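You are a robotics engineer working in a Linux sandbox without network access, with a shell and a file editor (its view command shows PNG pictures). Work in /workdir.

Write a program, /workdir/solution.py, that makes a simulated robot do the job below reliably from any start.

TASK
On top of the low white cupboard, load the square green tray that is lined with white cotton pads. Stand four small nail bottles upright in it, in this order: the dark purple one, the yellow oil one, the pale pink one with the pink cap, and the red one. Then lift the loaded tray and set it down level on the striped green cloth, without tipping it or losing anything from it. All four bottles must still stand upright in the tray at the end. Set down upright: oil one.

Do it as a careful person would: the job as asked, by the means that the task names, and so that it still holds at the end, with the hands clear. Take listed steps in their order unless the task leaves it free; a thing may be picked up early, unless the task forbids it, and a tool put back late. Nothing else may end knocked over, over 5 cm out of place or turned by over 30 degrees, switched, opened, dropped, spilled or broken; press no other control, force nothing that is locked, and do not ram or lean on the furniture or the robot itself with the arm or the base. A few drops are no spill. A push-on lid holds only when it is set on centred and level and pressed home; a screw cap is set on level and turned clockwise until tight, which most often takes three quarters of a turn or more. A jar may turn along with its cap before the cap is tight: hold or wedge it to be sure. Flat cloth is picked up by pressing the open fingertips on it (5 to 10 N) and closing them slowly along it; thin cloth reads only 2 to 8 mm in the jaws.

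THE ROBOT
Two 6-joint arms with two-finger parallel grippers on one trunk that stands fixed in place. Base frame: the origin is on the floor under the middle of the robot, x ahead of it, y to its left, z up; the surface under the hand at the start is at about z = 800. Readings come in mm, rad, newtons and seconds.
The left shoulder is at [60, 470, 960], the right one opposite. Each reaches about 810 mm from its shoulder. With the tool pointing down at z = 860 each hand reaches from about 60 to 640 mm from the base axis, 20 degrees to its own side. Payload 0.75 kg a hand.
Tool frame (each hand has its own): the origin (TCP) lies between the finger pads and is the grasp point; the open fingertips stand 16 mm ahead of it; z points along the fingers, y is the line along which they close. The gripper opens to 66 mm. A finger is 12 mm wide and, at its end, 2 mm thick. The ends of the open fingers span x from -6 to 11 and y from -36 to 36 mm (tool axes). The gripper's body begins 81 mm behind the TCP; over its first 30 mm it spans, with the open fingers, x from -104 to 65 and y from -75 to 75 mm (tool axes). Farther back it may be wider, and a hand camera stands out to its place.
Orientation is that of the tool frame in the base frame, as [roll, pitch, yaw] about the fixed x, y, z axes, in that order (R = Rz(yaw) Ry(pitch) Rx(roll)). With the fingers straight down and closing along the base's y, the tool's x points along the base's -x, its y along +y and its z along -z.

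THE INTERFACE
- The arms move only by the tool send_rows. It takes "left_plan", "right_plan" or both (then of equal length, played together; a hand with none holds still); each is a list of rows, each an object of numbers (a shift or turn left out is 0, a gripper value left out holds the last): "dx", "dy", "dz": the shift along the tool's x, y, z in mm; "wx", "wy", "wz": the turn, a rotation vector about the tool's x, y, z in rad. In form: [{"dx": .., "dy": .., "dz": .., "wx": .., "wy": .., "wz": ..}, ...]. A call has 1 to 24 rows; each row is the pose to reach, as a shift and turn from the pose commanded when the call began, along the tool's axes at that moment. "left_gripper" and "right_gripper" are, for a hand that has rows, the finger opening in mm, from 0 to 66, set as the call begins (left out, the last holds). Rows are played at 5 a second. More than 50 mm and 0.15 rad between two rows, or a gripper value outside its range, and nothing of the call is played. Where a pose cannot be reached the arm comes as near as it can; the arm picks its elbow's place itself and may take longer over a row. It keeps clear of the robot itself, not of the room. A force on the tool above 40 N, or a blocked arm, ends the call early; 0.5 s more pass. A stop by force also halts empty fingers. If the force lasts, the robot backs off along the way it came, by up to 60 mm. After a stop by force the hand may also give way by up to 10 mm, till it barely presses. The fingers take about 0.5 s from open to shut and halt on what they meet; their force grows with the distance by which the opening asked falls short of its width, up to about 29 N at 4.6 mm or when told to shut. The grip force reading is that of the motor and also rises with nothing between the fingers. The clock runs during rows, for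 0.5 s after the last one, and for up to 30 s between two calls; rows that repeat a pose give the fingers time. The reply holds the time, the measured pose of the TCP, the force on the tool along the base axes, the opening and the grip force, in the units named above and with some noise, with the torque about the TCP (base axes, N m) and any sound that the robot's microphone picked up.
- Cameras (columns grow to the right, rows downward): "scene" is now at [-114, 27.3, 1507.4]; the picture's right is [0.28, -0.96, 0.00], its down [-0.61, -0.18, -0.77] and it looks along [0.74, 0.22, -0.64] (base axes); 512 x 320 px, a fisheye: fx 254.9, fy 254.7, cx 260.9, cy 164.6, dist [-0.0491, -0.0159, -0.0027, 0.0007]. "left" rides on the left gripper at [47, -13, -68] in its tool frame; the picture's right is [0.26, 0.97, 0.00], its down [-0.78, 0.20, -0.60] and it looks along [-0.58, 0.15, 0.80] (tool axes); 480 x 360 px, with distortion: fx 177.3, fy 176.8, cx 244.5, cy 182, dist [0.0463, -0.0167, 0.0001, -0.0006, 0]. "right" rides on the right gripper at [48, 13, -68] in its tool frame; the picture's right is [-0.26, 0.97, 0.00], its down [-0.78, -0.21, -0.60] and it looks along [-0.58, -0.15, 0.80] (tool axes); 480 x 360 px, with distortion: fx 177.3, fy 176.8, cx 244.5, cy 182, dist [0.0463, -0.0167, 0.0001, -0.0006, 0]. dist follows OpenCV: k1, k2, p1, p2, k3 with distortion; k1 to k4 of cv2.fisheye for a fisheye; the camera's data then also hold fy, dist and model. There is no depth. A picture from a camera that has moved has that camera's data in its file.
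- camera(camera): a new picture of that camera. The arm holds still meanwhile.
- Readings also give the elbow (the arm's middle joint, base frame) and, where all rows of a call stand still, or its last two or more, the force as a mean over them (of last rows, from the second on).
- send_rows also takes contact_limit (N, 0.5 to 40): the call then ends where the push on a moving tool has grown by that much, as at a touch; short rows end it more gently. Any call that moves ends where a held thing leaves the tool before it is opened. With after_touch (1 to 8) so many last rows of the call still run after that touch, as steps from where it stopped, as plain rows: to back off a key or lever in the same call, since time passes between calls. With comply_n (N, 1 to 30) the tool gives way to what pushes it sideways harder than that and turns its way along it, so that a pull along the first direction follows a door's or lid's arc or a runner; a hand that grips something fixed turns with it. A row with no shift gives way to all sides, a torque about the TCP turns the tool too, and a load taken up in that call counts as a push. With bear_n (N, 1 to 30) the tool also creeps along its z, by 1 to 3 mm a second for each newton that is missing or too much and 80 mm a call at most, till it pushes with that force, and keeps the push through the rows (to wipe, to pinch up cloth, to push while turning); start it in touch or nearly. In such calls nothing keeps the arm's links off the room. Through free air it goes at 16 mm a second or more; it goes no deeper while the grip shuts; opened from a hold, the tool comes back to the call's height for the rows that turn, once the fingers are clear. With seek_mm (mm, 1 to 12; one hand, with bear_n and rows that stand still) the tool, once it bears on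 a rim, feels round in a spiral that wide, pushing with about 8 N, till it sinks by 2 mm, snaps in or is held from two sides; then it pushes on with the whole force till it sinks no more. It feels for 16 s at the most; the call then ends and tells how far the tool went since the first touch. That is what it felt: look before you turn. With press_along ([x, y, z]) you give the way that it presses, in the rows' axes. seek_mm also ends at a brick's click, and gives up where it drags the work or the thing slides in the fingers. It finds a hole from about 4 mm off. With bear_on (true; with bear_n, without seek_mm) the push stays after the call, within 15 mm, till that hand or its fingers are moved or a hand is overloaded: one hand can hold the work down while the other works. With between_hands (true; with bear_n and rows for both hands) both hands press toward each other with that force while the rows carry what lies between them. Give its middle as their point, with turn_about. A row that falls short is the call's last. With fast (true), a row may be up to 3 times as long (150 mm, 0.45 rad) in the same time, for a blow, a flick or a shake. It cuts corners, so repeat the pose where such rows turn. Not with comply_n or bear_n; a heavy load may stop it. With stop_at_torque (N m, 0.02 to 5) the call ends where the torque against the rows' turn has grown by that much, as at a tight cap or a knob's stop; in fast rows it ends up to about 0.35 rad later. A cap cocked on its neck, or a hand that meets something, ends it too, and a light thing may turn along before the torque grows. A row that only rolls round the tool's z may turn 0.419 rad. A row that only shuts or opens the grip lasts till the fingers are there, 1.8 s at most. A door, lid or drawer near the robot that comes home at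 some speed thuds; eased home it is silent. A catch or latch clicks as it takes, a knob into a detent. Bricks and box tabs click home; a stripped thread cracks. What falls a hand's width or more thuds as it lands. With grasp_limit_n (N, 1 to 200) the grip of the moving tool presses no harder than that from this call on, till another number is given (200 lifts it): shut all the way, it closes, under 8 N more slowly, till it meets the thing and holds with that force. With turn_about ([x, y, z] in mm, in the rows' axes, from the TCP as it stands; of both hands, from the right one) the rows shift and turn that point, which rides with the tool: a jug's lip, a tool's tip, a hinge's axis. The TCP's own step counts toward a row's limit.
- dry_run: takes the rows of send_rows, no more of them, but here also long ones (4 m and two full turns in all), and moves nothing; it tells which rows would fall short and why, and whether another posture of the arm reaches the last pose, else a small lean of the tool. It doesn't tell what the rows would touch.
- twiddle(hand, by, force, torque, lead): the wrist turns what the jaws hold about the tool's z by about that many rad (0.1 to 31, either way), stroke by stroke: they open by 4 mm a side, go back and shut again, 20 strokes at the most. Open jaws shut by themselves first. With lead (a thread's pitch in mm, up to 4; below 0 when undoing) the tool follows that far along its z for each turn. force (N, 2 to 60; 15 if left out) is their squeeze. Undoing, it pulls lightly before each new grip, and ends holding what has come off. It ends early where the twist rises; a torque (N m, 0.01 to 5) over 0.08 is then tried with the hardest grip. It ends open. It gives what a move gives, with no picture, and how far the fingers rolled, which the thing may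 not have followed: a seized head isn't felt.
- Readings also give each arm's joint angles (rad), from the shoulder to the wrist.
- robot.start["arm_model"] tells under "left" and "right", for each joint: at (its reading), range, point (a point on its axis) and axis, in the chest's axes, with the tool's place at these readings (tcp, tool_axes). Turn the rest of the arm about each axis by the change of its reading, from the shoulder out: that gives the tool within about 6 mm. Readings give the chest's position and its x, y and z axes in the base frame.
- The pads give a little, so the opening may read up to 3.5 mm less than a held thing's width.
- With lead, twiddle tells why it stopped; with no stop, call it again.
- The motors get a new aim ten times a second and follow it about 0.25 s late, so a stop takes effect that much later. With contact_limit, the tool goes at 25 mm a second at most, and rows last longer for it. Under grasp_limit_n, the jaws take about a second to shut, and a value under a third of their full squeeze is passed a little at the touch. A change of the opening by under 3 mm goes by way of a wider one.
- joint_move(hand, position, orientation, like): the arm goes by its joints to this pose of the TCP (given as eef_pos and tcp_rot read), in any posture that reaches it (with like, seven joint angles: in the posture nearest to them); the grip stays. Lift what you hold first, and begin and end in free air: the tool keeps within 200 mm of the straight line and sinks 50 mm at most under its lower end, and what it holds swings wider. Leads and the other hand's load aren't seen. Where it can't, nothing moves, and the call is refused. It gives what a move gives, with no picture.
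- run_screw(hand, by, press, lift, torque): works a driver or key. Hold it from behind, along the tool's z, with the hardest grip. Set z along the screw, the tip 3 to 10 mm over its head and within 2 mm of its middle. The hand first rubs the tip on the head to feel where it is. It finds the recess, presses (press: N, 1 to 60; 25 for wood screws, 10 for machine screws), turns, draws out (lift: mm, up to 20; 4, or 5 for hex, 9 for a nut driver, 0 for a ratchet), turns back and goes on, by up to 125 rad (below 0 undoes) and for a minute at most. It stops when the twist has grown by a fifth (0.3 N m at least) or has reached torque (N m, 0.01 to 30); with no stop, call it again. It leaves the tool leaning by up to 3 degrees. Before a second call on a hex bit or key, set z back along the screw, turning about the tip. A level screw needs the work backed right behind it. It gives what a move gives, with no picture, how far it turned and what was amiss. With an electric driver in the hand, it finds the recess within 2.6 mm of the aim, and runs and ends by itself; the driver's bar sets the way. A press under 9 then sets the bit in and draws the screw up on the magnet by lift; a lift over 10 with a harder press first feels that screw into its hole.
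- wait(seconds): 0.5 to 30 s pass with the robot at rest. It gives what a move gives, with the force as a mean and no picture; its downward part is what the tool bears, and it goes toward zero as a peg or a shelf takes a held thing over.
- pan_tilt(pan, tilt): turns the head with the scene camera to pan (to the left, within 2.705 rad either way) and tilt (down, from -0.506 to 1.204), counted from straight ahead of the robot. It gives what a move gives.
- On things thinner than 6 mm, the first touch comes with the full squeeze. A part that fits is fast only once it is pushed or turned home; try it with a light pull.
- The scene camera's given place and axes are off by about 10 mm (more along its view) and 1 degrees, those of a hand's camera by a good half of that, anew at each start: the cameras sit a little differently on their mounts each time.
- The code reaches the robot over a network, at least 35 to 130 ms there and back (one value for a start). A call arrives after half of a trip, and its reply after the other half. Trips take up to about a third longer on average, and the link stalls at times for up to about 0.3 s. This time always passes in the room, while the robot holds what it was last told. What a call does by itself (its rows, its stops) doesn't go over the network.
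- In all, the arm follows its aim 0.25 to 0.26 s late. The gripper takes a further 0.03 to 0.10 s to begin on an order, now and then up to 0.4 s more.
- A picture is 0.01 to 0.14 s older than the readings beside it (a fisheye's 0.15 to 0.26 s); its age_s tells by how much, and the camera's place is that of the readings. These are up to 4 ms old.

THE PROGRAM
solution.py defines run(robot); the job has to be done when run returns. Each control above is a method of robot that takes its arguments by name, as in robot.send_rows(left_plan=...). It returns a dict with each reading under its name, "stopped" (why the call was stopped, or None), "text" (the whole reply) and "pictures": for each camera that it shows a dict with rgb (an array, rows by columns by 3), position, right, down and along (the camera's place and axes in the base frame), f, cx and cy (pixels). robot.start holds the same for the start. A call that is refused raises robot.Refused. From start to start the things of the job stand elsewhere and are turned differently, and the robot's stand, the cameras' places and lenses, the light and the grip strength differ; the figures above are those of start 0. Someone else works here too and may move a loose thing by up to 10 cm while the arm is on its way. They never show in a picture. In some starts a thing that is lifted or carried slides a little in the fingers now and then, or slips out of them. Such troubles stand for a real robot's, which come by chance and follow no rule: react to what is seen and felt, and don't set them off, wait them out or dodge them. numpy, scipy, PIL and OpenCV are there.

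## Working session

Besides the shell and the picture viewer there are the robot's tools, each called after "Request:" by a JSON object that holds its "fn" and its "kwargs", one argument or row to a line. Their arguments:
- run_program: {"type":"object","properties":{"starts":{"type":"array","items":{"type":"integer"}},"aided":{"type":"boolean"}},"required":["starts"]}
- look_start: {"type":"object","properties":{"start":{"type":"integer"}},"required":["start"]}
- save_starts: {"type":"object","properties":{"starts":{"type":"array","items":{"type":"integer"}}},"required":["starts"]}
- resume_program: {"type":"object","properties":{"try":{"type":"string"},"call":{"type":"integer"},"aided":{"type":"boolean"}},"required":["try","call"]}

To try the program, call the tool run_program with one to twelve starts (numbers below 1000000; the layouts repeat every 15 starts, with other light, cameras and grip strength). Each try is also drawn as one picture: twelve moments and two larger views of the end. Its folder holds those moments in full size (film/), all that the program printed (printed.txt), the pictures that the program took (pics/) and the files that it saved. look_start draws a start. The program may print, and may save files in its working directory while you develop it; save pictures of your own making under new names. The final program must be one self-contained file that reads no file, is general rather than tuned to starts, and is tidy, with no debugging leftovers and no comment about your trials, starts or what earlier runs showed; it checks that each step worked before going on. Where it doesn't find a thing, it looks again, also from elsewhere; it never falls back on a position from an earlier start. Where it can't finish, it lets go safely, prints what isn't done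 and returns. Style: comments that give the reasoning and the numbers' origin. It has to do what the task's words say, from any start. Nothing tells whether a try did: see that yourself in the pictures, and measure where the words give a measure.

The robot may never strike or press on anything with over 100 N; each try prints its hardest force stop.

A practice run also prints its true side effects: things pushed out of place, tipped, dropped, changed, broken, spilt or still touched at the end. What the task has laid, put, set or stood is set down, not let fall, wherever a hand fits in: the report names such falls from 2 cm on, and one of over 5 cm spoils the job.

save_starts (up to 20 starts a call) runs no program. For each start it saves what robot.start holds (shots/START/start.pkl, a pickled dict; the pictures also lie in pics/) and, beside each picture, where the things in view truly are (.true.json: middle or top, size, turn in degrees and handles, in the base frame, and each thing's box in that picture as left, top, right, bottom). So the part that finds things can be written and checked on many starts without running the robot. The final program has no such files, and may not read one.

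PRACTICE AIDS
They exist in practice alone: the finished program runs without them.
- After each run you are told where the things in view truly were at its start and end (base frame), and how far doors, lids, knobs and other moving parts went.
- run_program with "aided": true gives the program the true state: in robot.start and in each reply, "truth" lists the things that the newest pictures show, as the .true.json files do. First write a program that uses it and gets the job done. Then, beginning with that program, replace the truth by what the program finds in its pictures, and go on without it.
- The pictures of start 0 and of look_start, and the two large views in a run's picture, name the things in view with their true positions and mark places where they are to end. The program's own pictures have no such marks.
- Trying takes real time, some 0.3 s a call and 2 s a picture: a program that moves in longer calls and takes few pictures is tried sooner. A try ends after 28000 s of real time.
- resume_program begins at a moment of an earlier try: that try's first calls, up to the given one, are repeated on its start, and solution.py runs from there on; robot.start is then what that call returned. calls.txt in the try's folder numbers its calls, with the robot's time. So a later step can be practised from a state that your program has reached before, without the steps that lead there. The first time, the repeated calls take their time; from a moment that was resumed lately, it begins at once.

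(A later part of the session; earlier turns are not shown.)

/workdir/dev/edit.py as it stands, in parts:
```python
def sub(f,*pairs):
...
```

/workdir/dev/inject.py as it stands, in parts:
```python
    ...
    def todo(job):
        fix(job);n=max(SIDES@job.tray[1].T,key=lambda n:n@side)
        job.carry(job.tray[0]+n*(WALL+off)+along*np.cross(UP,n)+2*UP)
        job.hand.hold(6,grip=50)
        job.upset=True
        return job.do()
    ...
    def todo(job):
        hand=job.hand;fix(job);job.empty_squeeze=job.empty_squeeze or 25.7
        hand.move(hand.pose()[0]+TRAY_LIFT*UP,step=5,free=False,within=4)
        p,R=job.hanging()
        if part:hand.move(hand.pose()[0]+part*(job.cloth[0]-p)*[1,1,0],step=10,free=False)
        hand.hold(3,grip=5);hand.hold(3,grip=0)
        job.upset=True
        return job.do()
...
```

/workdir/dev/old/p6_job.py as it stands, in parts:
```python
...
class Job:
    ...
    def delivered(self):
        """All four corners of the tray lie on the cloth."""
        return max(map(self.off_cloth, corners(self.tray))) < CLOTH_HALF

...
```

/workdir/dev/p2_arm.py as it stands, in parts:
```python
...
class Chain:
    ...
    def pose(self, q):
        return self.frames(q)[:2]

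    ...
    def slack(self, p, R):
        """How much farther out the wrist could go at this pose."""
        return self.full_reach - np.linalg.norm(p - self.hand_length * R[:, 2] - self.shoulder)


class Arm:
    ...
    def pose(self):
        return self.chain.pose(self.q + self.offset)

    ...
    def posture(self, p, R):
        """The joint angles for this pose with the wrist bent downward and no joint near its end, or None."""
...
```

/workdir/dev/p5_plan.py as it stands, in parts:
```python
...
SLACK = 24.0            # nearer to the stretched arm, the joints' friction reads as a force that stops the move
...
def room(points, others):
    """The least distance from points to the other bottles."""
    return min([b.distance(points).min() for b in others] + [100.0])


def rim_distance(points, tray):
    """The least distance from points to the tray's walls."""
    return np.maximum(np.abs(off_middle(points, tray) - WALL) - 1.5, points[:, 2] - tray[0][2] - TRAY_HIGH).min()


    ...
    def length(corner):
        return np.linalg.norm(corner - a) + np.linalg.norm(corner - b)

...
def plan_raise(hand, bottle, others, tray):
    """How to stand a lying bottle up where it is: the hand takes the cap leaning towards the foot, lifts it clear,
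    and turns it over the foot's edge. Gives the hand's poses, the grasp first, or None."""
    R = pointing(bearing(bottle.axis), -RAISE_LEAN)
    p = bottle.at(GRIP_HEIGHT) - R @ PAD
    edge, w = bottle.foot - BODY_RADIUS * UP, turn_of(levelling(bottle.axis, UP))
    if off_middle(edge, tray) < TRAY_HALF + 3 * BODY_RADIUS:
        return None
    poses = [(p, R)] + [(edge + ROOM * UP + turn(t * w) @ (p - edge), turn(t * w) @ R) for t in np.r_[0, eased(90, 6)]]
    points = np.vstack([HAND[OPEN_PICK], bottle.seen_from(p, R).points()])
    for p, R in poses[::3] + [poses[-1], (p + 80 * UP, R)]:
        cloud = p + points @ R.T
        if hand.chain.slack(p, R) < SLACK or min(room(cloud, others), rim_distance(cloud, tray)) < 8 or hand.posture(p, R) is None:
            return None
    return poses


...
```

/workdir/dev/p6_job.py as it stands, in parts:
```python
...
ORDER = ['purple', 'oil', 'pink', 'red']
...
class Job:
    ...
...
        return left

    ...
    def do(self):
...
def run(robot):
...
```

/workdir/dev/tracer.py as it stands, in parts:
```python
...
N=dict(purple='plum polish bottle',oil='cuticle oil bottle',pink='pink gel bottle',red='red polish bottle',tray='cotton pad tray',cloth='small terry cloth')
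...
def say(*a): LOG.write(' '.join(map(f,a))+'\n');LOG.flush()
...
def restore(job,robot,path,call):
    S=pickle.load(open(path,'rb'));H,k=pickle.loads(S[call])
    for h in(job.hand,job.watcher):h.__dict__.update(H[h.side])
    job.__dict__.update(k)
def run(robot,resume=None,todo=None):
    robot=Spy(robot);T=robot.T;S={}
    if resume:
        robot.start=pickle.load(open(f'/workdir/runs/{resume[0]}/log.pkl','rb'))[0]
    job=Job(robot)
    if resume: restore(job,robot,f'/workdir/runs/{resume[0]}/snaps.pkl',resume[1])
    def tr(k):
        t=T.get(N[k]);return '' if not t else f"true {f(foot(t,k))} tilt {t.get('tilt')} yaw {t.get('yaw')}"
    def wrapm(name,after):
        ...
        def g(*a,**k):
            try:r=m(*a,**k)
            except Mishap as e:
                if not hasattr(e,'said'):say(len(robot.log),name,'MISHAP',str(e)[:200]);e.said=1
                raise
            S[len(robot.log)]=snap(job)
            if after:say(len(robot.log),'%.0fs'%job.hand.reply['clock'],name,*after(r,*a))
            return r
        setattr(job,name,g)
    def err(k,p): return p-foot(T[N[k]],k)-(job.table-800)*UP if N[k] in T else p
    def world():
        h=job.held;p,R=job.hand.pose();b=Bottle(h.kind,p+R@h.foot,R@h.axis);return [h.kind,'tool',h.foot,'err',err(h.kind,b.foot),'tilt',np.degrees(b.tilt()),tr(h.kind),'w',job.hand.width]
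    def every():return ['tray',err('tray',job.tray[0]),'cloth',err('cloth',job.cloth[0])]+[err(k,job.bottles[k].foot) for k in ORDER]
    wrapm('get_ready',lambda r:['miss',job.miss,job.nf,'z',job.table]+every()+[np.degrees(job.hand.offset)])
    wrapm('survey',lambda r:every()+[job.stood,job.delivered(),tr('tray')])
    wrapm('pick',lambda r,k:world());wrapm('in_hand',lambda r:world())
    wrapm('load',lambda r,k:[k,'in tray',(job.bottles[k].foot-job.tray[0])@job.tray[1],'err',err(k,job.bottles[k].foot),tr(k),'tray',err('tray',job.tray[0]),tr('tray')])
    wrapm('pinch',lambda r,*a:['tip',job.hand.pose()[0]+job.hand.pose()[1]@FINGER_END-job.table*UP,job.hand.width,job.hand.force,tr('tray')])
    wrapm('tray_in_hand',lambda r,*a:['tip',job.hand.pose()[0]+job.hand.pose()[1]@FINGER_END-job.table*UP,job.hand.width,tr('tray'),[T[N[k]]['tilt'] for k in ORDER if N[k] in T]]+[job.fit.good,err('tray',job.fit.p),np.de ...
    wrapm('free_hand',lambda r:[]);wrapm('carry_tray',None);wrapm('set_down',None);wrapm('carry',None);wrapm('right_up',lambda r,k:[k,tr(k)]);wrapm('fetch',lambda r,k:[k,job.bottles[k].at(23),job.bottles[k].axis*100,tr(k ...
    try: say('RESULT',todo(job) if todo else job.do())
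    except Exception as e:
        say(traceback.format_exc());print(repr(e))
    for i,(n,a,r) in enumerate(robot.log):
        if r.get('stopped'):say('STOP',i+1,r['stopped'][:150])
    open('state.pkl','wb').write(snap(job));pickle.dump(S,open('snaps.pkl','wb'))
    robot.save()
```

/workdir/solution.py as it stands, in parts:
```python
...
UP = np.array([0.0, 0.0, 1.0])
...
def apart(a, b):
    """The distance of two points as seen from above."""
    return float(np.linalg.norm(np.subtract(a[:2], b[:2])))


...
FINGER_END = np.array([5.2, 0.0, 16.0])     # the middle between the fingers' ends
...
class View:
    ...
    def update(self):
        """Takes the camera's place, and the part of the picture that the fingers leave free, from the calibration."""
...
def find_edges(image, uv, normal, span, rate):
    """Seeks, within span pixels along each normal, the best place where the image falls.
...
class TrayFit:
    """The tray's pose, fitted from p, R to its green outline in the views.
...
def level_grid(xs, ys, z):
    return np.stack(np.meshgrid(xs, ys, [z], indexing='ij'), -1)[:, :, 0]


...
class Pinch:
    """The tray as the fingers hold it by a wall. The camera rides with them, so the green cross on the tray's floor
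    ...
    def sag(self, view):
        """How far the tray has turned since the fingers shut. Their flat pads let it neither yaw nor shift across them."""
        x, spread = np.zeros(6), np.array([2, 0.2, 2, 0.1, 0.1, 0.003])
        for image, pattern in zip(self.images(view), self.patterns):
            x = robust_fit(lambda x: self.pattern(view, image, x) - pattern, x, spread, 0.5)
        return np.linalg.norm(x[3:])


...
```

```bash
        if slack >= SLACK / 2:
            options.append((merit(free) - 0.25 * abs(shift) - roll + 0.05 * min(slack, 90), ends, (wall, p, R, by)))
    for _, ends, plan in sorted(options, key=lambda o: -o[0]):
        if all(hand.posture(*end) is not None for end in ends):
            return plan
    return None
E
cat > p6_job.py <<'E'
from p5_plan import *
#--
# ---------------------------------------------------------------- The job

ORDER = ['purple', 'oil', 'pink', 'red']
TABLE = 800.0           # as given; the calibration refines it
# Where the left hand waits and watches: out of the right arm's way, and over the tallest things on its side of the cupboard.
PARK = np.array([290.0, 190.0, 1125.0])
# Places to look at in a search; together their pictures cover what the right hand reaches of the cupboard.
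LOOKOUTS = [(450, -40), (420, -260), (440, 90), (540, -120), (330, -100), (540, 40), (330, 60), (500, -330)]
# Views of the tray as (distance, lean, swing, roll), in mm and degrees, which between them turn every joint.
CALIBRATION_VIEWS = [(260, 30, 0, 0), (190, 25, -35, 0), (160, 0, 0, -50), (135, 0, 0, 50),
                     (160, 25, 30, 0), (170, 42, 0, 0), (300, 10, -20, 0)]
SHORT_HOLD = CAP_TOP - 6        # higher up, half of each pad is off the cap
TRAY_LIFT = 32.0        # clear of the cloth even if the tray sags, and no great fall should it slip
TRAY_LEG = 70.0         # the tray is carried so far between two checks
MOST_SAG = np.radians(8)        # the tray's far edge then hangs 18 mm low; a pad that shifts may look like half of that
MOST_MISHAPS, MOST_ALIKE = 12, 4        # what has failed in the same way so often won't work next time either


class Job:
    def __init__(self, robot):
        self.hand, self.watcher = Hand(robot, 'right'), Hand(robot, 'left')
        self.ready = self.parked = False
        self.table = TABLE
        self.tray = self.cloth = None           # their poses
        self.bottles = {}
        self.wall = None                        # by which the tray is to be carried
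        self.benches = None                     # places that were seen to be free, where a fallen bottle can be stood up
        self.front = self.back = None           # the x between which the cupboard's top is free of other things
        self.held = self.held_width = None      # the bottle in the fingers (tool frame), and their opening on it
        self.home = None                        # where it stood
        self.pinch = None                       # the tray in the fingers
        self.stood = 0                          # so many bottles stand in the tray in their order
        self.carried = False                    # the tray has been carried since the last one was stood in it
        self.upset = False                      # a step has failed, so what is known may no longer be true

    # ---- What is known

    def loaded(self, kind):
        bottle = self.bottles.get(kind)
        return bool(bottle) and bottle.tilt() < 0.15 and off_middle(bottle.foot, self.tray) < TRAY_HALF - 12

    def others(self, kind):
        return [b for k, b in self.bottles.items() if k != kind]

    def on_cloth(self, p):
        return self.cloth is not None and off_middle(p, self.cloth) < CLOTH_HALF

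    def ground(self, p):
        """The point under p on the cupboard, or on the cloth."""
        return np.r_[p[:2], self.table + CLOTH_HIGH * self.on_cloth(p)]

    def take_tray(self, p, yaw):
        """The tray now rests at p, and what stood in it has moved with it."""
        tray = self.ground(p), yawed(yaw)
        for kind in list(filter(self.loaded, ORDER)):
            self.bottles[kind] = Bottle(kind, self.bottles[kind].seen_from(*self.tray).placed(*tray).foot)
        self.tray = tray

    def left_to_do(self):
        left = ['the %s bottle is not stood in the tray' % kind for kind in ORDER[self.stood:]]
        if not (self.carried and all(map(self.on_cloth, corners(self.tray)))):
            left.append('the loaded tray is not set down on the cloth')
        return left

    # ---- Looking

    def park(self):
        if not self.parked:
            self.watcher.move(PARK, facing(PARK, np.r_[LOOKOUTS[0], TABLE]))
            self.parked = True

    def watch(self, target):
        """Turns the left hand's camera on target, from as near as it reaches but outside the right hand's 260 mm."""
        target = np.r_[target[:2], self.table]
        way = unit((PARK - target) * [1, 1, 0])
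        for back in range(260, 700, 20):
            p = target + min(back, (PARK - target) @ way) * way + (PARK[2] - self.table) * UP
            if self.watcher.chain.slack(p, facing(p, target)) > 2 * SLACK:
                break
        self.parked = False
        self.watcher.move(p, facing(p, target))

    def clear_height(self, R):
        """The TCP's height at which all of the hand passes well over the caps."""
        return self.table + CAP_TOP + 26 - (HAND[OPEN_PICK] @ R[2]).min()

    def rise(self):
        p, R = self.hand.pose()
        if p[2] < self.clear_height(R):
            self.hand.move(np.r_[p[:2], self.clear_height(R)], step=10)

    def go(self, p, R, grip):
        """Takes the empty hand there, over all the bottles, with the left one out of its way."""
        self.park()
        way = self.hand.sweep(p, R, 30)
        self.hand.follow([(np.r_[place[:2], max(place[2], self.clear_height(axes) - 4)], axes) for place, axes in way], grip)

    def look_at(self, target, distance=260.0, lean=30, swing=0, roll=0):
        """A picture of target from the right hand (angles in degrees), which leans further where it wouldn't reach."""
        hand, target = self.hand, np.r_[target[:2], self.table]
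        for degrees in range(lean, 66, 3):
            R = pointing(bearing(target - hand.chain.shoulder) + np.radians(swing), np.radians(degrees)) @ yawed(np.radians(roll))
            p = target - distance * R[:, 2]
            p[2] = max(p[2], self.clear_height(R))
            if hand.chain.slack(p, R) > 1.5 * SLACK and hand.posture(p, R) is not None:
                self.go(p, R, OPEN_WIDE)
                break
        return hand.look()

    def see_tray(self, views):
        """Takes the tray's place from these views. False if they don't show it."""
        def fitted(p, R, bottles=()):
            return TrayFit(views, self.ground(p), R, bottles=bottles, ground=CLOTH_GREEN if self.on_cloth(p) else 1)
        fit = fitted(*self.tray, self.bottles.values())
        for some in [views] + [[v] for v in views if len(views) > 1]:
            found = not fit.sure and seek_tray(some, self.table)
            other = found and fitted(*found)
            if other and other.sure:
                fit = other
        if fit.good:        # a square looks the same after each quarter turn; the nearest keeps its walls' numbers
            yaw = bearing(self.tray[1][:, 0])
            self.take_tray(fit.p, yaw + wrap(bearing(fit.R[:, 0]) - yaw, np.pi / 2))
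        return fit.good

    def see_cloth(self, views):
        """Takes the cloth's place from these views. False if they don't show it."""
        found = seek_cloth(views, self.table, self.tray)
        self.cloth = found or self.cloth
        return bool(found)

    def see_bottle(self, kind, views, tried):
        """Takes the bottle's place from two or more views. False if they don't show it."""
        was, bottle = self.bottles.get(kind), None
        if len(views) < 2:
            return False
        if was:
            bottle, agree = fit_cap(views, was, (6, 6, 2, 0.05, 0.05, 0.1), others=self.others(kind))
        if not was or len(agree) < 2 or apart(bottle.foot, was.foot) > 8:
            bottle = seek_bottle(views, kind, self.table)
        if was and not bottle and len(views) > 2:
            bottle = self.seek_fallen(kind, views[-4:], tried)
        if bottle:
            self.bottles[kind] = bottle
        return bool(bottle)

    def seek_fallen(self, kind, views, tried):
        """Far views only hint at a lying bottle, which may have rolled some 200 mm. Three near, steep ones tell how it lies."""
        others = self.others(kind)
        guesses = guess_bottles(views, kind, self.table, self.bottles[kind].foot, 210, FLAT[::2], others)
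        caps = (guess.at(CAP_MIDDLE) for guess in guesses)
        cap = next((c for c in caps if c[0] > self.front and all(apart(c, t) > 25 for t in tried)), None)
        if cap is None or len(tried) > 3:
            return None
        tried.append(cap)
        near = [self.look_at(cap, 130, lean, swing) for lean, swing in ((15, 45), (0, 0), (15, -45))]
        return seek_bottle(near, kind, self.table, cap, 24, UPRIGHT + FLAT + PROPPED, others)

    def find(self, name, see, views, was, distance):
        """Looks till see(views) has it: where it was, from three sides, and then all over the cupboard."""
        views = list(views)
        places = [(was, swing) for swing in (0, 30, -30) if was is not None] + [(t, 0) for t in LOOKOUTS]
        while not (views and see(views)):
            if not places:
                raise Mishap('the %s is not to be seen' % name)
            target, swing = places.pop(0)
            views.append(self.look_at(target, distance, 20, swing))

    def find_tray(self, views):
        was = self.tray[0]
        self.find('tray', lambda v: self.see_tray(v[-2:]), views, was, 170)
        if apart(self.tray[0], was) > 25:       # it was seen off the picture's middle: look straight at it
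            self.see_tray([self.look_at(self.tray[0], 170, 20)])

    def find_cloth(self, views=()):
        was = self.cloth and self.cloth[0]
        self.find('cloth', self.see_cloth, views, was, 300)
        if was is not None and apart(self.cloth[0], was) > 25:
            self.see_cloth([self.look_at(self.cloth[0], 300, 20)])

    def find_bottle(self, kind, views):
        was, tried = self.bottles.get(kind), []
        self.find(kind + ' bottle', lambda v: self.see_bottle(kind, v, tried), views, was and was.foot, 220)

    def survey(self):
        """Finds everything anew, and counts the bottles that still stand in the tray."""
        self.park()
        views = [self.watcher.look()] + [self.look_at(self.tray[0], 200, 25, swing) for swing in (-25, 25)]
        self.find_tray(views)
        self.find_cloth()
        for kind in ORDER:
            self.find_bottle(kind, views)
        self.stood = min([self.stood] + [k for k, kind in enumerate(ORDER) if not self.loaded(kind)])

    # ---- Getting ready

    def see_fingers(self, hand):
        """Calibrates a camera on its fingers, at two openings. Before something dark they don't show, so the hand turns."""
        for _ in range(4):
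            views = []
            for width in (44, OPEN_WIDE):
                hand.hold(3, width)
                views.append(hand.look())
            if fit_mount(hand, views):
                return
            hand.move(hand.pose()[0], hand.pose()[1] @ yawed(0.4))
        raise Mishap('the %s camera does not show its fingers' % hand.side)

    def calibrate_arms(self):
        """Finds the tray and calibrates both arms on it. Gives the views taken, which show the whole cupboard."""
        hand, watcher = self.hand, self.watcher
        views = [watcher.look()]
        for lookout in LOOKOUTS:
            views.append(self.look_at(lookout))
            found = seek_tray(views[-1:], TABLE) or seek_tray(views, TABLE)
            if found:
                break
        else:
            raise Mishap('the tray is not to be seen')
        target, fits = found[0], []
        views = views[:1] + [self.look_at(target, *how) for how in CALIBRATION_VIEWS]
        views += [self.look_at(LOOKOUTS[k]) for k in (2, 0, 1)]
        self.parked = False
        for shift, roll in (([90, -110, 0], 0.6), ([10, -160, 0], -0.6), ([70, -60, 0], -0.3)):
            watcher.move(PARK + shift, facing(PARK + shift, target, roll))
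            views.append(watcher.look())
        self.park()
        for view in views:      # uncalibrated, each view puts the tray some centimetres and degrees off
            found = seek_tray([view], TABLE)
            fit = found and apart(found[0], target) < 70 and TrayFit([view], *found, (12, 6, 3, 2.5), (20, 20, 15, 0.06, 0.06, 0.1))
            if fit and fit.good:
                fits.append(fit)
        while sum(f.edges[0][0].hand is hand for f in fits) >= 5:
            self.tray, misses = calibrate([hand, watcher], fits, TABLE)
            if max(misses) < 1.5:       # pixels; a view that is further off took something else for a wall
                return views
            fits.pop(int(np.argmax(misses)))
        raise Mishap('too few pictures agree on the tray')

    def get_ready(self):
        # The left hand gains its height in the first part of its way, before it comes to the tall things.
        z, way = self.watcher.pose()[0][2], self.watcher.line(PARK, facing(PARK, np.r_[LOOKOUTS[0], TABLE]), 20)
        self.watcher.follow([(np.r_[p[:2], min(z + 2.5 * (p[2] - z), PARK[2])], R) for p, R in way])
        self.parked = True
        self.see_fingers(self.hand)
        self.see_fingers(self.watcher)
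        views = self.calibrate_arms()
        self.table, self.bottles, self.cloth = self.tray[0][2], {}, None
        for view in views:
            view.update()
        for kind in ORDER:
            self.find_bottle(kind, views)
        self.find_cloth(views)
        self.wall = self.wall_grip([])[0]
        self.benches = np.linspace(self.cloth[0], self.tray[0], 7)
        self.front = min(self.cloth[0][0] - CLOTH_HALF, self.tray[0][0] - TRAY_HALF) - 2 * BODY_RADIUS
        self.back = max(b.foot[0] for b in self.bottles.values()) + 3 * BODY_RADIUS
        self.ready = True

    # ---- The bottles

    def hover(self, p, R):
        """Over and a little behind the grasp p, R, where the camera shows the whole bottle."""
        p = p + 45 * UP - 30 * unit(np.cross(R[:, 1], UP))
        return np.r_[p[:2], max(p[2], self.clear_height(R))], R

    def cap_grip(self, kind):
        plan = plan_pick(self.hand.chain, self.bottles[kind], self.others(kind))
        if plan is None:
            raise Mishap('the %s bottle is out of reach' % kind)
        return plan[1:]

    def approach(self, kind):
        """Brings the hand before the bottle, and follows it if it has been moved meanwhile."""
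        for _ in range(4):
            was = self.bottles[kind]
            if was.fallen():
                raise Mishap('the %s bottle lies' % kind)
            self.go(*self.hover(*self.cap_grip(kind)), OPEN_PICK)
            view = self.hand.look()
            bottle, agree = fit_cap([view], was)
            if agree and apart(bottle.foot, was.foot) < 8:
                self.bottles[kind] = bottle
                return
            bottle = seek_bottle([view], kind, self.table, was.foot)
            if bottle:
                self.bottles[kind] = bottle
            else:
                self.find_bottle(kind, [view, self.watcher.look()])
        raise Mishap('the %s bottle does not stay where it is' % kind)

    def pick(self, kind):
        """Takes the bottle by its cap. The camera centres the fingers to 1 mm, so that neither tips it as they shut."""
        self.approach(kind)
        hand, bottle, (p, R) = self.hand, self.bottles[kind], self.cap_grip(kind)
        hand.move(p, R, step=12)
        for _ in range(4):
            view = hand.look()
            seen, agree = fit_cap([view], bottle, (6, 6, 1.5, 0.01, 0.01, 0.01))
            if not agree and cap_scores([view], kind, bottle.foot[None, None], UP).max() < 0.05:
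                raise Mishap('the %s bottle is not between the fingers' % kind)
            self.bottles[kind] = bottle = seen if agree else bottle
            p = bottle.at(GRIP_HEIGHT) - R @ PAD
            if (np.abs((p - hand.pose()[0]) @ R) < [2.5, 1.0, 2.5]).all():
                break
            hand.move(p, R, step=6)
        self.grip(bottle)
        self.home = bottle.foot

    def grip(self, bottle):
        self.hand.hold(4, 0)
        if not self.holding():
            self.hand.hold(3, OPEN_PLACE)
            raise Mishap('the fingers missed the %s bottle' % bottle.kind)
        self.held, self.held_width = gripped(bottle.seen_from(*self.hand.pose())), self.hand.width

    def holding(self):
        """The opening fits a bottle: from the cap's thin end, less what the pads give, to the body."""
        return 12 < self.hand.width < 2 * BODY_RADIUS + 1

    def in_hand(self):
        """Sees where the bottle now sits in the fingers: it can slide and turn in their middle plane only. Gives the view."""
        p, R = self.hand.pose()
        if not self.holding():
            raise Mishap('the %s bottle has slipped out' % self.held.kind)
        view, was = self.hand.look(), self.held.placed(p, R)
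        axes = np.c_[np.cross(R[:, 1], was.axis), R[:, 1], was.axis]
        fits = [fit_cap([view], was.varied(-slide * was.axis), (1, 1, 4, 0.002, 0.04, 0.002), axes) for slide in (0, 7, 14, 21)]
        bottle, agree = max(fits, key=lambda f: f[0].support)
        if not agree:       # the fingers close further as the cap slides down in them; 0.3 mm may be their pads settling
            bottle = was.varied(-max(self.held_width - self.hand.width - 0.3, 0) / CAP_TAPER * was.axis)
        self.held, self.held_width = gripped(bottle.seen_from(p, R)), self.hand.width
        return view

    def too_low(self):
        """By how much the held bottle hangs under the height at which it is carried."""
        return self.table + CARRY - self.held.placed(*self.hand.pose()).foot[2]

    def lift(self):
        self.hand.move(self.hand.pose()[0] + self.too_low() * UP, step=6, within=3)
        return self.in_hand()

    def choose_spot(self):
        """The held bottle's place in the tray, in the tray's frame."""
        spots = tray_spots(self.tray, self.wall)
        placed = [self.bottles[k] for k in ORDER if k != self.held.kind and self.loaded(k)]
        for bottle in placed:
            spots.pop(int(np.argmin([apart(s, bottle.foot) for s in spots])))
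        waiting = [b for b in map(self.bottles.get, ORDER) if b not in placed]
        return (plan_spots(self.hand.chain, waiting, spots, placed) - self.tray[0]) @ self.tray[1]

    def standing_on(self, spot):
        """The hand's pose at which the held bottle stands on spot."""
        plan = plan_place(self.hand.chain, self.held, self.hand.pose()[1], spot, self.others(self.held.kind))
        if plan is None:
            raise Mishap('the place for the %s bottle is out of reach' % self.held.kind)
        return plan[1:]

    def carry(self, spot):
        """Brings the held bottle over spot: low and round the others, and over them only where there is no such way.
        It goes in short legs, since a bottle that has slid down would push the tray along."""
        hand = self.hand
        for _ in range(6):
            if self.too_low() > 5:
                self.lift()
                continue
            p, R = self.standing_on(spot)
            over = np.r_[p[:2], p[2] - spot[2] + self.table + CARRY]
            way = plan_carry(hand.chain, self.held, hand.pose(), (over, R), self.others(self.held.kind))
            if way is None:
                self.hop(over, R)
            for pose in way or [(over, R)]:
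                hand.move(*pose, step=10)
                if abs(hand.width - self.held_width) > 0.15:        # one step of the reading
                    self.in_hand()
                if self.too_low() > 7:
                    break
            else:
                return
        raise Mishap('the %s bottle keeps sliding in the fingers' % self.held.kind)

    def hop(self, p, R):
        """Takes the held bottle over the pose p, R, at the least height at which nothing is in its way."""
        hand, others = self.hand, self.others(self.held.kind)
        points, way = np.vstack([HAND[OPEN_PLACE], self.held.points()]), hand.sweep(p, R, 16)
        for lift in range(20, 130, 10):
            clouds = [place + lift * UP + points @ axes.T for place, axes in way]
            if min(min(room(c, others), c[:, 2].min() - self.table - TRAY_HIGH) for c in clouds) > ROOM:
                break
        hand.move(hand.pose()[0] + lift * UP, step=8, within=4)
        hand.follow([(place + lift * UP, axes) for place, axes in way])

    def settle(self, p, R):
        """Lowers what the hand holds till it rests, with the hand at p, R. The arm gives about 1 mm for each newton,
        so aiming a little too deep presses gently; friction may hold it up, and then it aims deeper."""
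        self.hand.move(p - 1 * UP, R, step=3.5, free=False)
        if self.hand.pose()[0][2] > p[2] + 2:
            self.hand.move(p - 3.5 * UP, R, step=3.5, free=False)

    def put_down(self, p, R, width=OPEN_PLACE):
        """Lets go of the held bottle once it rests, with the hand at p, R."""
        self.hand.move(p + 9 * UP, R, step=6, within=2)
        self.settle(p, R)
        self.hand.hold(4, width)
        self.bottles[self.held.kind] = self.held.placed(p, R)
        self.held = None

    def set_down(self, p, R):
        """Stands the held bottle down; the fingers leave its cap upwards before the hand draws back."""
        self.put_down(p, R)
        p, R = self.hand.pose()
        self.hand.follow(self.hand.line(p + 30 * UP, R, 10) + [self.hover(p, R)])

    def load(self, kind):
        self.pick(kind)
        view = self.lift()
        if grip_height(self.held) > SHORT_HOLD:
            self.home = None        # it is put down where it is, and taken anew
            raise Mishap('the %s bottle has slid to the end of its cap' % kind)
        self.see_tray([view, self.watcher.look()])
        place = self.choose_spot()
        spot = self.tray[0] + self.tray[1] @ place
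        for _ in range(4):
            self.carry(spot)
            if not self.see_tray([self.in_hand(), self.watcher.look()]):
                raise Mishap('the tray is not under the %s bottle' % kind)
            was, spot = spot, self.tray[0] + self.tray[1] @ place
            if apart(spot, was) < 6:
                break
        else:
            raise Mishap('the tray does not stay where it is')
        self.set_down(*self.standing_on(spot))
        view = self.hand.look()
        bottle, agree = fit_cap([view], self.bottles[kind], (6, 6, 1.5, 0.03, 0.03, 0.01))
        if agree:
            self.bottles[kind] = bottle
        else:
            self.find_bottle(kind, [view, self.watcher.look()])
        if not self.loaded(kind):
            raise Mishap('the %s bottle does not stand in the tray' % kind)
        self.stood, self.carried = self.stood + 1, False

    # ---- A fallen bottle

    def take_fallen(self, kind, width, p, R):
        """Comes down along the fingers to the grasp p, R, corrects it by a close look, and grips."""
        hand, was = self.hand, self.bottles[kind]
        near = p - 28 * R[:, 2]
        self.go(np.r_[near[:2], max(near[2], self.clear_height(R))], R, width)
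        hand.move(near, R, step=10, within=2)
        bottle, agree = fit_cap([hand.look()], was, (6, 6, 1, 0.02, 0.02, 0.08))
        if not agree:
            bottle = was
        hand.move(p + (bottle.at(CAP_MIDDLE) - was.at(CAP_MIDDLE)) * [1, 1, 0], R, step=6, within=2.5)
        self.grip(bottle)
        self.home = None

    def fetch(self, kind):
        """Lays a fallen bottle where there is room to stand it up: across the arm, which can swing the hand from side to side."""
        hand, bottle, others = self.hand, self.bottles[kind], self.others(kind)
        beds = []
        for bench, swing in product(self.benches, np.radians([90, -90, 65, -65, 115, -115])):
            bed = Bottle(kind, self.ground(bench) + BODY_RADIUS * UP, heading(bearing(bench - hand.chain.shoulder) + swing))
            if all(plan_raise(hand, bed.varied(0, a * UP), others, self.tray) for a in (-0.15, 0.15)):     # it may roll a little
                beds.append(bed)
        grasps = fallen_grasps(hand.chain, bottle, others, self.tray, self.ground(bottle.foot)[2] + TRAY_FLOOR, self.back)
        plan = plan_fetch(hand, bottle, grasps, beds, others)
        if plan is None:
            raise Mishap('the fallen %s bottle cannot be got at' % kind)
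        width, grasp, (p, R) = plan
        self.take_fallen(kind, width, *grasp)
        self.hop(p, R)
        self.put_down(p, R, width)
        hand.move(p - 28 * R[:, 2], R, step=8)
        self.rise()
        self.find_bottle(kind, [self.watcher.look()])

    def right_up(self, kind):
        hand = self.hand
        way = plan_raise(hand, self.bottles[kind], self.others(kind), self.tray)
        if way is None:
            self.fetch(kind)
            way = plan_raise(hand, self.bottles[kind], self.others(kind), self.tray)
        if way is None:
            raise Mishap('the fallen %s bottle has rolled away' % kind)
        self.take_fallen(kind, OPEN_PICK, *way[0])
        hand.follow(way[1:])
        self.in_hand()
        p, R = hand.pose()
        foot, R = self.ground(self.held.placed(p, R).foot), levelling(R @ self.held.axis, UP) @ R
        self.set_down(foot - R @ self.held.foot, R)
        self.find_bottle(kind, [hand.look()])
        if self.bottles[kind].fallen():
            raise Mishap('the %s bottle has fallen again' % kind)

    # ---- The tray

    def wall_grip(self, bottles):
        plan = plan_tray(self.hand, self.tray, self.cloth, bottles)
        if plan is None:
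            raise Mishap('the tray or the cloth is out of reach')
        return plan

    def take_wall(self, wall, p, R):
        """Comes down astride the wall till the fingertips stand on the ground, and pinches it."""
        hand, was = self.hand, self.tray[0]
        p = p + (self.ground(p)[2] - was[2]) * UP       # the tray may lie across the cloth's edge
        self.go(p + 105 * UP, R, 0)
        empty = hand.squeeze
        self.watch(was)
        hand.move(p + 105 * UP, R, within=2, grip=OPEN_WALL)
        hand.move(p + 60 * UP, R, step=10, within=2)
        # The fingers have 5 mm of room across the wall; along it, twice that does no harm.
        if not self.see_tray([hand.look(), self.watcher.look()]) or (np.abs((self.tray[0] - was) @ R)[:2] > [10, 4.5]).any():
            raise Mishap('the tray is not under the hand')
        hand.move(p + 18 * UP, R, step=10, within=1.2)
        hand.move(p + 4 * UP, R, step=5, free=False)
        hand.hold(3, 6)     # nearly shut before they touch the pads, which they would drag along
        hand.move(p - 3 * UP, R, step=3, free=False)
        if hand.pose()[0][2] > p[2] + 2:
            hand.move(p - 6 * UP, R, step=3, free=False)
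        if hand.pose()[0][2] > p[2] + 5:
            raise Mishap('the fingers do not get down beside the wall')
        hand.hold(5, 0)
        # The wall sinks into the pads and reads only tenths of a mm, but it raises the squeeze by a quarter or more.
        if hand.width < 0.15 and hand.squeeze < 1.2 * empty:
            hand.hold(3, 4.5)
            raise Mishap('the fingers missed the wall')
        out = self.tray[1] @ SIDES[wall]        # the fingers have drawn the wall between them
        drawn = self.tray[0] + out * ((hand.pose()[0] + hand.pose()[1] @ FINGER_END - self.tray[0]) @ out - WALL)
        self.take_tray(drawn, bearing(self.tray[1][:, 0]))
        self.pinch = Pinch(hand.look(), (self.tray[0], turn(-SAG * np.cross(UP, out)) @ self.tray[1]), self.bottles.values())

    def pinching(self):
        """The squeeze is steady within 3 % on the wall, and falls by over 20 % without it."""
        return self.hand.squeeze > 0.89 * self.pinch.squeeze

    def hanging(self):
        """The place and yaw of the pinched tray."""
        p, R = self.hand.pose()
        return p + R @ self.pinch.p, bearing(R @ self.pinch.R[:, 0])

    def holding_tray_at(self, p, yaw):
        """The hand's pose at which the pinched tray is level at p."""
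        R = yawed(yaw) @ self.pinch.R.T
        return p - R @ self.pinch.p, R

    def check_pinch(self):
        if not self.pinching():
            raise Mishap('the tray has slipped out')
        if self.pinch.sag(self.hand.look()) > MOST_SAG:
            raise Mishap('the tray sags in the fingers')

    def carry_tray(self):
        self.survey()
        if self.stood < len(ORDER):
            return
        hand, (wall, p, R, by) = self.hand, self.wall_grip(list(self.bottles.values()))
        self.take_wall(wall, p, R)
        hand.move(hand.pose()[0] + TRAY_LIFT * UP, step=5, free=False, within=4)
        self.check_pinch()
        start, yaw = self.hanging()
        legs = int(np.ceil(apart(start, self.cloth[0]) / TRAY_LEG))
        for part in np.linspace(0, 1, legs + 1)[1:]:
            place = np.r_[(start + part * (self.cloth[0] - start))[:2], self.table + TRAY_LIFT]
            hand.move(*self.holding_tray_at(place, yaw + part * by), step=10, free=False)
            self.check_pinch()
        self.put_tray_down()
        self.carried = True
        self.survey()

    def put_tray_down(self):
        """Lowers the tray, level, till it rests; then the fingers go straight up between the bottles."""
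        hand, (p, yaw) = self.hand, self.hanging()
        rest = max(self.ground(corner)[2] for corner in corners((p, yawed(yaw))))
        p, R = self.holding_tray_at(np.r_[p[:2], rest], yaw)
        hand.move(p + 10 * UP, R, step=5, free=False)
        if not self.pinching():     # empty fingers must not come down on the wall: that would tip the tray up
            raise Mishap('the tray has slipped out')
        self.settle(p, R)
        self.take_tray(*self.hanging())
        self.pinch = None
        # The inner fingertip stands on the cotton pads and would ruck them up under the bottles:
        # it opens just enough to free the 3 mm wall, and further only once it is off them.
        hand.hold(4, 4.5)
        p, R = hand.pose()
        hand.move(p + 6 * UP, R, step=3, free=False)
        hand.hold(3, 9)
        hand.move(p + 25 * UP, R, step=6)
        hand.move(p + 110 * UP, levelling(R[:, 2], -UP) @ R, step=10)

    # ---- The whole

    def free_hand(self):
        """After a mishap: puts down what the hand still holds, and takes the hand up out of the way."""
        hand = self.hand
        if self.pinch and self.pinching():
            self.put_tray_down()
        elif self.pinch:
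            self.take_tray(*self.hanging())
            self.pinch = None
        if self.held and self.holding() and self.home is not None:
            home, self.home = self.home, None       # should this fail too, the bottle is put down where it then is
            self.carry(home)
            self.set_down(*self.standing_on(home))
        if self.held:
            p, R = hand.pose()
            bottle = self.held.placed(p, R)
            p = p + (self.ground(bottle.foot)[2] - bottle.points()[:, 2].min()) * UP
            if self.holding():
                self.put_down(p, R, OPEN_PICK)
            else:       # it is sought first under where it slipped
                hand.hold(3, OPEN_PLACE)
                self.bottles[bottle.kind], self.held = self.held.placed(p, R), None
        self.rise()

    def step(self, mishaps):
        """Does what is next. Of several fallen bottles, it begins with another after each mishap."""
        fallen = [kind for kind, bottle in self.bottles.items() if bottle.fallen()]
        if self.upset:
            self.free_hand()
            if self.ready:
                self.survey()
            self.upset = False
        elif not self.ready:
            self.get_ready()
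        elif fallen:
            self.right_up(fallen[mishaps % len(fallen)])
        elif self.stood < len(ORDER):
            self.load(ORDER[self.stood])
        else:
            self.carry_tray()

    def do(self):
        mishaps = []
        while self.upset or self.left_to_do():
            try:
                self.step(len(mishaps))
            except Mishap as mishap:
                self.upset = True
                mishaps.append(str(mishap))
                print('A step failed: %s.' % mishap)
                if len(mishaps) >= MOST_MISHAPS or mishaps.count(str(mishap)) >= MOST_ALIKE:
                    return self.give_up()
        print('The four bottles stand in the tray, and the tray stands on the cloth.')

    def give_up(self):
        for _ in range(3):
            try:
                self.free_hand()
                break
            except Mishap as mishap:
                print('The hand is not yet free: %s.' % mishap)
        print('Not done: %s.' % '; '.join(self.left_to_do() or ['the end could not be checked']))


def run(robot):
    Job(robot).do()
E
cat > build.py <<'E'
import re
parts=[open(f'/workdir/dev/{n}.py').read() for n in('p1_geom','p2_arm','p3_view','p4_find','p5_plan','p6_job')]
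s='\n\n\n'.join(p.split('#--\n',1)[-1].strip('\n') for p in parts)+'\n'
open('/workdir/solution.py','w').write(s);open('/workdir/dev/final.py','w').write(s)
L=s.split('\n');print(len(L),'lines; longest',max(map(len,L)),[i+1 for i,l in enumerate(L) if len(l)>130])
E
python3 build.py; python3 -m pyflakes ../solution.py 2>&1 | head; python3 -c "
import sys;sys.path.insert(0,'/workdir');import solution"
```

```text
1778 lines; longest 135 [234, 824, 1026, 1045, 1349]
python3.13: No module named pyflakes
```

```bash
cd /workdir/dev; wc -l p[1-6]_*.py ../solution.py; for n in 234 824 1026 1045 1349; do sed -n ${n}p ../solution.py; done
```

```text
    97 p1_geom.py
   208 p2_arm.py
   396 p3_view.py
   205 p4_find.py
   212 p5_plan.py
   659 p6_job.py
  1777 ../solution.py
  3554 total
        """Poses on the way there with all joints turning evenly, which twists none past its end. The height changes evenly too."""
            uv, score = find_edges(image, uv, normal, max(reach * scale, 1.5), lambda a, fall, b: fall * (a > 0.4) * (a - b > 0.15))
    ways = [c for c in level_grid(steps, steps, 0).reshape(-1, 3) + (a + b) / 2 if abs(2 * c[0] - a[0] - b[0]) < abs(a[0] - b[0]) + 90]
        if hand.chain.slack(p, R) < SLACK or min(room(cloud, others), rim_distance(cloud, tray)) < 8 or hand.posture(p, R) is None:
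            fit = found and apart(found[0], target) < 70 and TrayFit([view], *found, (12, 6, 3, 2.5), (20, 20, 15, 0.06, 0.06, 0.1))
```

```bash
cd /workdir/dev; python3 - <<'E'
import edit
edit.sub('p2_arm.py',('''"""Poses on the way there with all joints turning evenly, which twists none past its end. The height changes evenly too."""''','''"""Poses on the way there with the height changing and all joints turning evenly, which twists none past its end."""'''))
edit.sub('p4_find.py',('''            uv, score = find_edges(image, uv, normal, max(reach * scale, 1.5), lambda a, fall, b: fall * (a > 0.4) * (a - b > 0.15))
''','''            span = max(reach * scale, 1.5)
            uv, score = find_edges(image, uv, normal, span, lambda a, fall, b: fall * (a > 0.4) * (a - b > 0.15))
'''))
edit.sub('p5_plan.py',('''    ways = [c for c in level_grid(steps, steps, 0).reshape(-1, 3) + (a + b) / 2 if abs(2 * c[0] - a[0] - b[0]) < abs(a[0] - b[0]) + 90]
    for corner in sorted(ways, key=lambda c: length(c) + 0.01 * np.linalg.norm(2 * c - a - b)):
''','''    ways = (a + b) / 2 + level_grid(steps[np.abs(steps) < abs(a[0] - b[0]) / 2 + 45], steps, 0).reshape(-1, 3)
    for corner in sorted(ways, key=lambda c: length(c) + 0.01 * np.linalg.norm(2 * c - a - b)):
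'''),('''        cloud = p + points @ R.T
        if hand.chain.slack(p, R) < SLACK or min(room(cloud, others), rim_distance(cloud, tray)) < 8 or hand.posture(p, R) is None:
''','''        free = min(room(p + points @ R.T, others), rim_distance(p + points @ R.T, tray))
        if free < 8 or hand.chain.slack(p, R) < SLACK or hand.posture(p, R) is None:
'''))
edit.sub('p6_job.py',('''            fit = found and apart(found[0], target) < 70 and TrayFit([view], *found, (12, 6, 3, 2.5), (20, 20, 15, 0.06, 0.06, 0.1))
            if fit and fit.good:
                fits.append(fit)
''','''            if found and apart(found[0], target) < 70:
                fits.append(TrayFit([view], *found, spans=(12, 6, 3, 2.5), spread=(20, 20, 15, 0.06, 0.06, 0.1)))
        fits = [fit for fit in fits if fit.good]
'''))
s=open('tracer.py').read()
s=s.replace("'%.0fs'%job.hand.reply['clock']","'%.0fs'%clock()")
s=s.replace("    def tr(k):","    def clock():return next((r['clock'] for n,a,r in robot.log[::-1] if 'clock' in r),0)\n    def tr(k):")
s=s.replace("['miss',job.miss,job.nf,'z',job.table]","['z',job.table]").replace("job.stood,job.delivered(),","job.stood,job.left_to_do()[:1],")
a=s.index("    wrapm('pinch'");b=s.index("    wrapm('free_hand'")
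s=s[:a]+'''    wrapm('take_wall',lambda r,*a:['tip',job.hand.pose()[0]+job.hand.pose()[1]@FINGER_END-job.table*UP,job.hand.width,job.hand.squeeze,tr('tray')])
    wrapm('check_pinch',lambda r,*a:['tip',job.hand.pose()[0]+job.hand.pose()[1]@FINGER_END-job.table*UP,job.hand.width,job.hand.squeeze,tr('tray'),[T[N[k]]['tilt'] for k in ORDER if N[k] in T],'sag',SAGS[-1]])
'''+s[b:]
s=s.replace("def run(robot,","SAGS=[];_sag=Pinch.sag\ndef sag(self,v):\n    r=_sag(self,v);SAGS.append(np.degrees(r));return r\nPinch.sag=sag\ndef run(robot,")
s=s.replace("say('RESULT',todo(job) if todo else job.do())","todo(job) if todo else job.do();say('RESULT',job.left_to_do(),job.upset)")
s=s.replace("job.__dict__.update(k)","job.__dict__.update({a:b for a,b in k.items() if a in job.__dict__})")
open('tracer.py','w').write(s)
E
python3 build.py; cat > full.sh <<'E'
#!/bin/bash
printf "import sys; sys.path.insert(0,'/workdir/dev')\nfrom tracer import run\n" > /workdir/solution.py
E
chmod +x full.sh; ./full.sh; python3 -c "import tracer"
```

```text
1779 lines; longest 130 []
```

Request:
{"fn": "run_program", "kwargs": {
  "starts": [22,23],
  "aided": true
}}

```text
start 22: the program ran to its end; ended at 317 s after 170 calls; force stops 0; side effects: none; picture: runs/028_start22/film.png
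truly, at the start (base frame, mm): plum polish bottle middle [595.0, -140.0, 823.0], turned -90.0 degrees; pad tray top [477.0, -70.0, 804.0], turned 128.0 degrees; cuticle oil bottle middle [595.0, -40.0, 823.0], turned -90.0 degrees; pink gel bottle middle [550.0, 50.0, 823.0], turned -90.0 degrees; red polish bottle middle [440.0, 60.0, 823.0], turned -90.0 degrees; cotton pad tray middle [477.0, -70.0, 806.0], turned 128.0 degrees; small terry cloth middle [477.0, -302.0, 803.0], its own corners [[378.0, -198.0, 803.0], [372.0, -396.0, 803.0], [571.0, -402.0, 803.0], [577.0, -205.0, 803.0]], 100% lying open; spray bottle trigger middle [413.0, 260.0, 1025.0], turned to -0.0 degrees (shut 0.0, open 20.0); red polish brush middle [440.0, 60.0, 841.0], turned -90.0 degrees; spray bottle middle [450.0, 260.0, 935.0], turned 0.0 degrees; cotton pad middle [429.0, -66.0, 802.0], its own corners [[468.0, -68.0, 802.0], [432.0, -33.0, 802.0], [391.0, -63.0, 802.0], [427.0, -99.0, 802.0]], 100% lying open; cotton pad middle [467.0, -113.0, 802.0], its own corners [[505.0, -117.0, 802.0], [471.0, -80.0, 802.0], [429.0, -108.0, 802.0], [463.0, -145.0, 802.0]], 100% lying open; pink gel brush middle [550.0, 50.0, 841.0], turned -90.0 degrees; cotton pad middle [477.0, -28.0, 802.0], its own corners [[514.0, -35.0, 802.0], [483.0, 5.0, 802.0], [439.0, -21.0, 802.0], [471.0, -61.0, 802.0]], 100% lying open; cotton pad middle [514.0, -75.0, 802.0], its own corners [[551.0, -83.0, 802.0], [522.0, -43.0, 802.0], [477.0, -66.0, 802.0], [506.0, -107.0, 802.0]], 100% lying open; plum polish brush middle [595.0, -140.0, 841.0], turned -90.0 degrees
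truly, at the end (base frame, mm): plum polish bottle middle [467.0, -337.0, 830.0], turned -100.0 degrees; pad tray top [473.0, -297.0, 809.0], turned 103.0 degrees; cuticle oil bottle middle [516.0, -320.0, 830.0], turned -112.0 degrees; pink gel bottle middle [451.0, -261.0, 830.0], turned -114.0 degrees; red polish bottle middle [501.0, -258.0, 830.0], turned -123.0 degrees; cotton pad tray middle [473.0, -297.0, 811.0], turned 103.0 degrees; small terry cloth middle [477.0, -302.0, 803.0], its own corners [[378.0, -198.0, 803.0], [372.0, -396.0, 803.0], [571.0, -402.0, 803.0], [576.0, -205.0, 803.0]], 100% lying open; spray bottle trigger middle [413.0, 260.0, 1025.0], turned to -0.0 degrees (shut 0.0, open 20.0); plum polish brush middle [468.0, -337.0, 848.0], turned -100.0 degrees; pink gel brush middle [451.0, -261.0, 848.0], turned -114.0 degrees; cuticle oil brush middle [516.0, -320.0, 848.0], turned -112.0 degrees; red polish brush middle [501.0, -258.0, 848.0], turned -123.0 degrees; cotton pad middle [444.0, -331.0, 807.0], its own corners [[476.0, -351.0, 807.0], [463.0, -304.0, 807.0], [413.0, -310.0, 807.0], [426.0, -358.0, 807.0]], 100% lying open; cotton pad middle [431.0, -272.0, 807.0], its own corners [[464.0, -292.0, 807.0], [448.0, -244.0, 807.0], [398.0, -253.0, 807.0], [414.0, -301.0, 807.0]], 100% lying open; spray bottle middle [450.0, 260.0, 935.0], turned 0.0 degrees; cotton pad middle [503.0, -317.0, 807.0], its own corners [[534.0, -341.0, 807.0], [524.0, -291.0, 807.0], [474.0, -293.0, 807.0], [483.0, -343.0, 807.0]], 100% lying open
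truly, parts that move: spray bottle trigger turns from 0 (shut) to 20 (open) degrees: -0 at the start, -0 to -0 on the way, -0 at the end; body lotion pump bottle pump slides from 0 (shut) to 13 (open) mm: -0 at the start, -0 to -0 on the way, -0 at the end
The four bottles stand in the tray, and the tray stands on the cloth.

start 23: the program ran to its end; ended at 330 s after 186 calls; force stops 0; side effects: none; picture: runs/028_start23/film.png
truly, at the start (base frame, mm): plum polish bottle middle [545.0, -90.0, 823.0], turned -90.0 degrees; pad tray top [408.0, -24.0, 804.0], turned -110.0 degrees; cuticle oil bottle middle [545.0, 10.0, 823.0], turned -90.0 degrees; pink gel bottle middle [500.0, 100.0, 823.0], turned -90.0 degrees; red polish bottle middle [390.0, 110.0, 823.0], turned -90.0 degrees; cotton pad tray middle [408.0, -24.0, 806.0], turned -110.0 degrees; small terry cloth middle [427.0, -252.0, 803.0], its own corners [[328.0, -148.0, 803.0], [322.0, -346.0, 803.0], [521.0, -352.0, 803.0], [527.0, -155.0, 803.0]], 100% lying open; red polish brush middle [390.0, 110.0, 841.0], turned -90.0 degrees; spray bottle trigger middle [363.0, 310.0, 1025.0], turned to -0.0 degrees (shut 0.0, open 20.0); spray bottle middle [400.0, 310.0, 935.0], turned 0.0 degrees; pink gel brush middle [500.0, 100.0, 841.0], turned -90.0 degrees; cotton pad middle [393.0, 10.0, 802.0], its own corners [[381.0, 46.0, 802.0], [361.0, 0.0, 802.0], [405.0, -26.0, 802.0], [424.0, 20.0, 802.0]], 100% lying open; cotton pad middle [429.0, -67.0, 802.0], its own corners [[411.0, -33.0, 802.0], [399.0, -82.0, 802.0], [447.0, -101.0, 802.0], [458.0, -51.0, 802.0]], 100% lying open; plum polish brush middle [545.0, -90.0, 841.0], turned -90.0 degrees; cotton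 pad middle [372.0, -46.0, 802.0], its own corners [[358.0, -11.0, 802.0], [341.0, -58.0, 802.0], [386.0, -82.0, 802.0], [403.0, -34.0, 802.0]], 100% lying open; cotton pad middle [450.0, -11.0, 802.0], its own corners [[434.0, 24.0, 802.0], [419.0, -24.0, 802.0], [465.0, -45.0, 802.0], [480.0, 3.0, 802.0]], 100% lying open
truly, at the end (base frame, mm): plum polish bottle middle [391.0, -262.0, 830.0], turned -58.0 degrees; pad tray top [429.0, -246.0, 809.0], turned -90.0 degrees; cuticle oil bottle middle [398.0, -212.0, 830.0], turned -59.0 degrees; pink gel bottle middle [468.0, -261.0, 830.0], turned -75.0 degrees; red polish bottle middle [461.0, -211.0, 830.0], turned -80.0 degrees; cotton pad tray middle [429.0, -246.0, 811.0], turned -90.0 degrees; small terry cloth middle [428.0, -252.0, 803.0], its own corners [[328.0, -148.0, 803.0], [323.0, -346.0, 803.0], [521.0, -352.0, 803.0], [527.0, -155.0, 803.0]], 100% lying open; spray bottle trigger middle [363.0, 310.0, 1025.0], turned to -0.0 degrees (shut 0.0, open 20.0); plum polish brush middle [391.0, -262.0, 848.0], turned -58.0 degrees; cuticle oil brush middle [398.0, -212.0, 848.0], turned -59.0 degrees; pink gel brush middle [468.0, -261.0, 848.0], turned -75.0 degrees; red polish brush middle [461.0, -211.0, 848.0], turned -80.0 degrees; spray bottle middle [400.0, 310.0, 935.0], turned 0.0 degrees; cotton pad middle [403.0, -279.0, 807.0], its own corners [[377.0, -252.0, 807.0], [379.0, -302.0, 807.0], [430.0, -306.0, 807.0], [426.0, -257.0, 807.0]], 100% lying open; cotton pad middle [403.0, -221.0, 807.0], its own corners [[379.0, -191.0, 807.0], [377.0, -241.0, 807.0], [427.0, -250.0, 807.0], [429.0, -200.0, 807.0]], 100% lying open; cotton pad middle [463.0, -280.0, 807.0], its own corners [[434.0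, -253.0, 807.0], [440.0, -304.0, 807.0], [490.0, -306.0, 807.0], [485.0, -255.0, 807.0]], 100% lying open
truly, parts that move: spray bottle trigger turns from 0 (shut) to 20 (open) degrees: -0 at the start, -0 to -0 on the way, -0 at the end; body lotion pump bottle pump slides from 0 (shut) to 13 (open) mm: -0 at the start, -0 to -0 on the way, -0 at the end
The four bottles stand in the tray, and the tray stands on the cloth.
```

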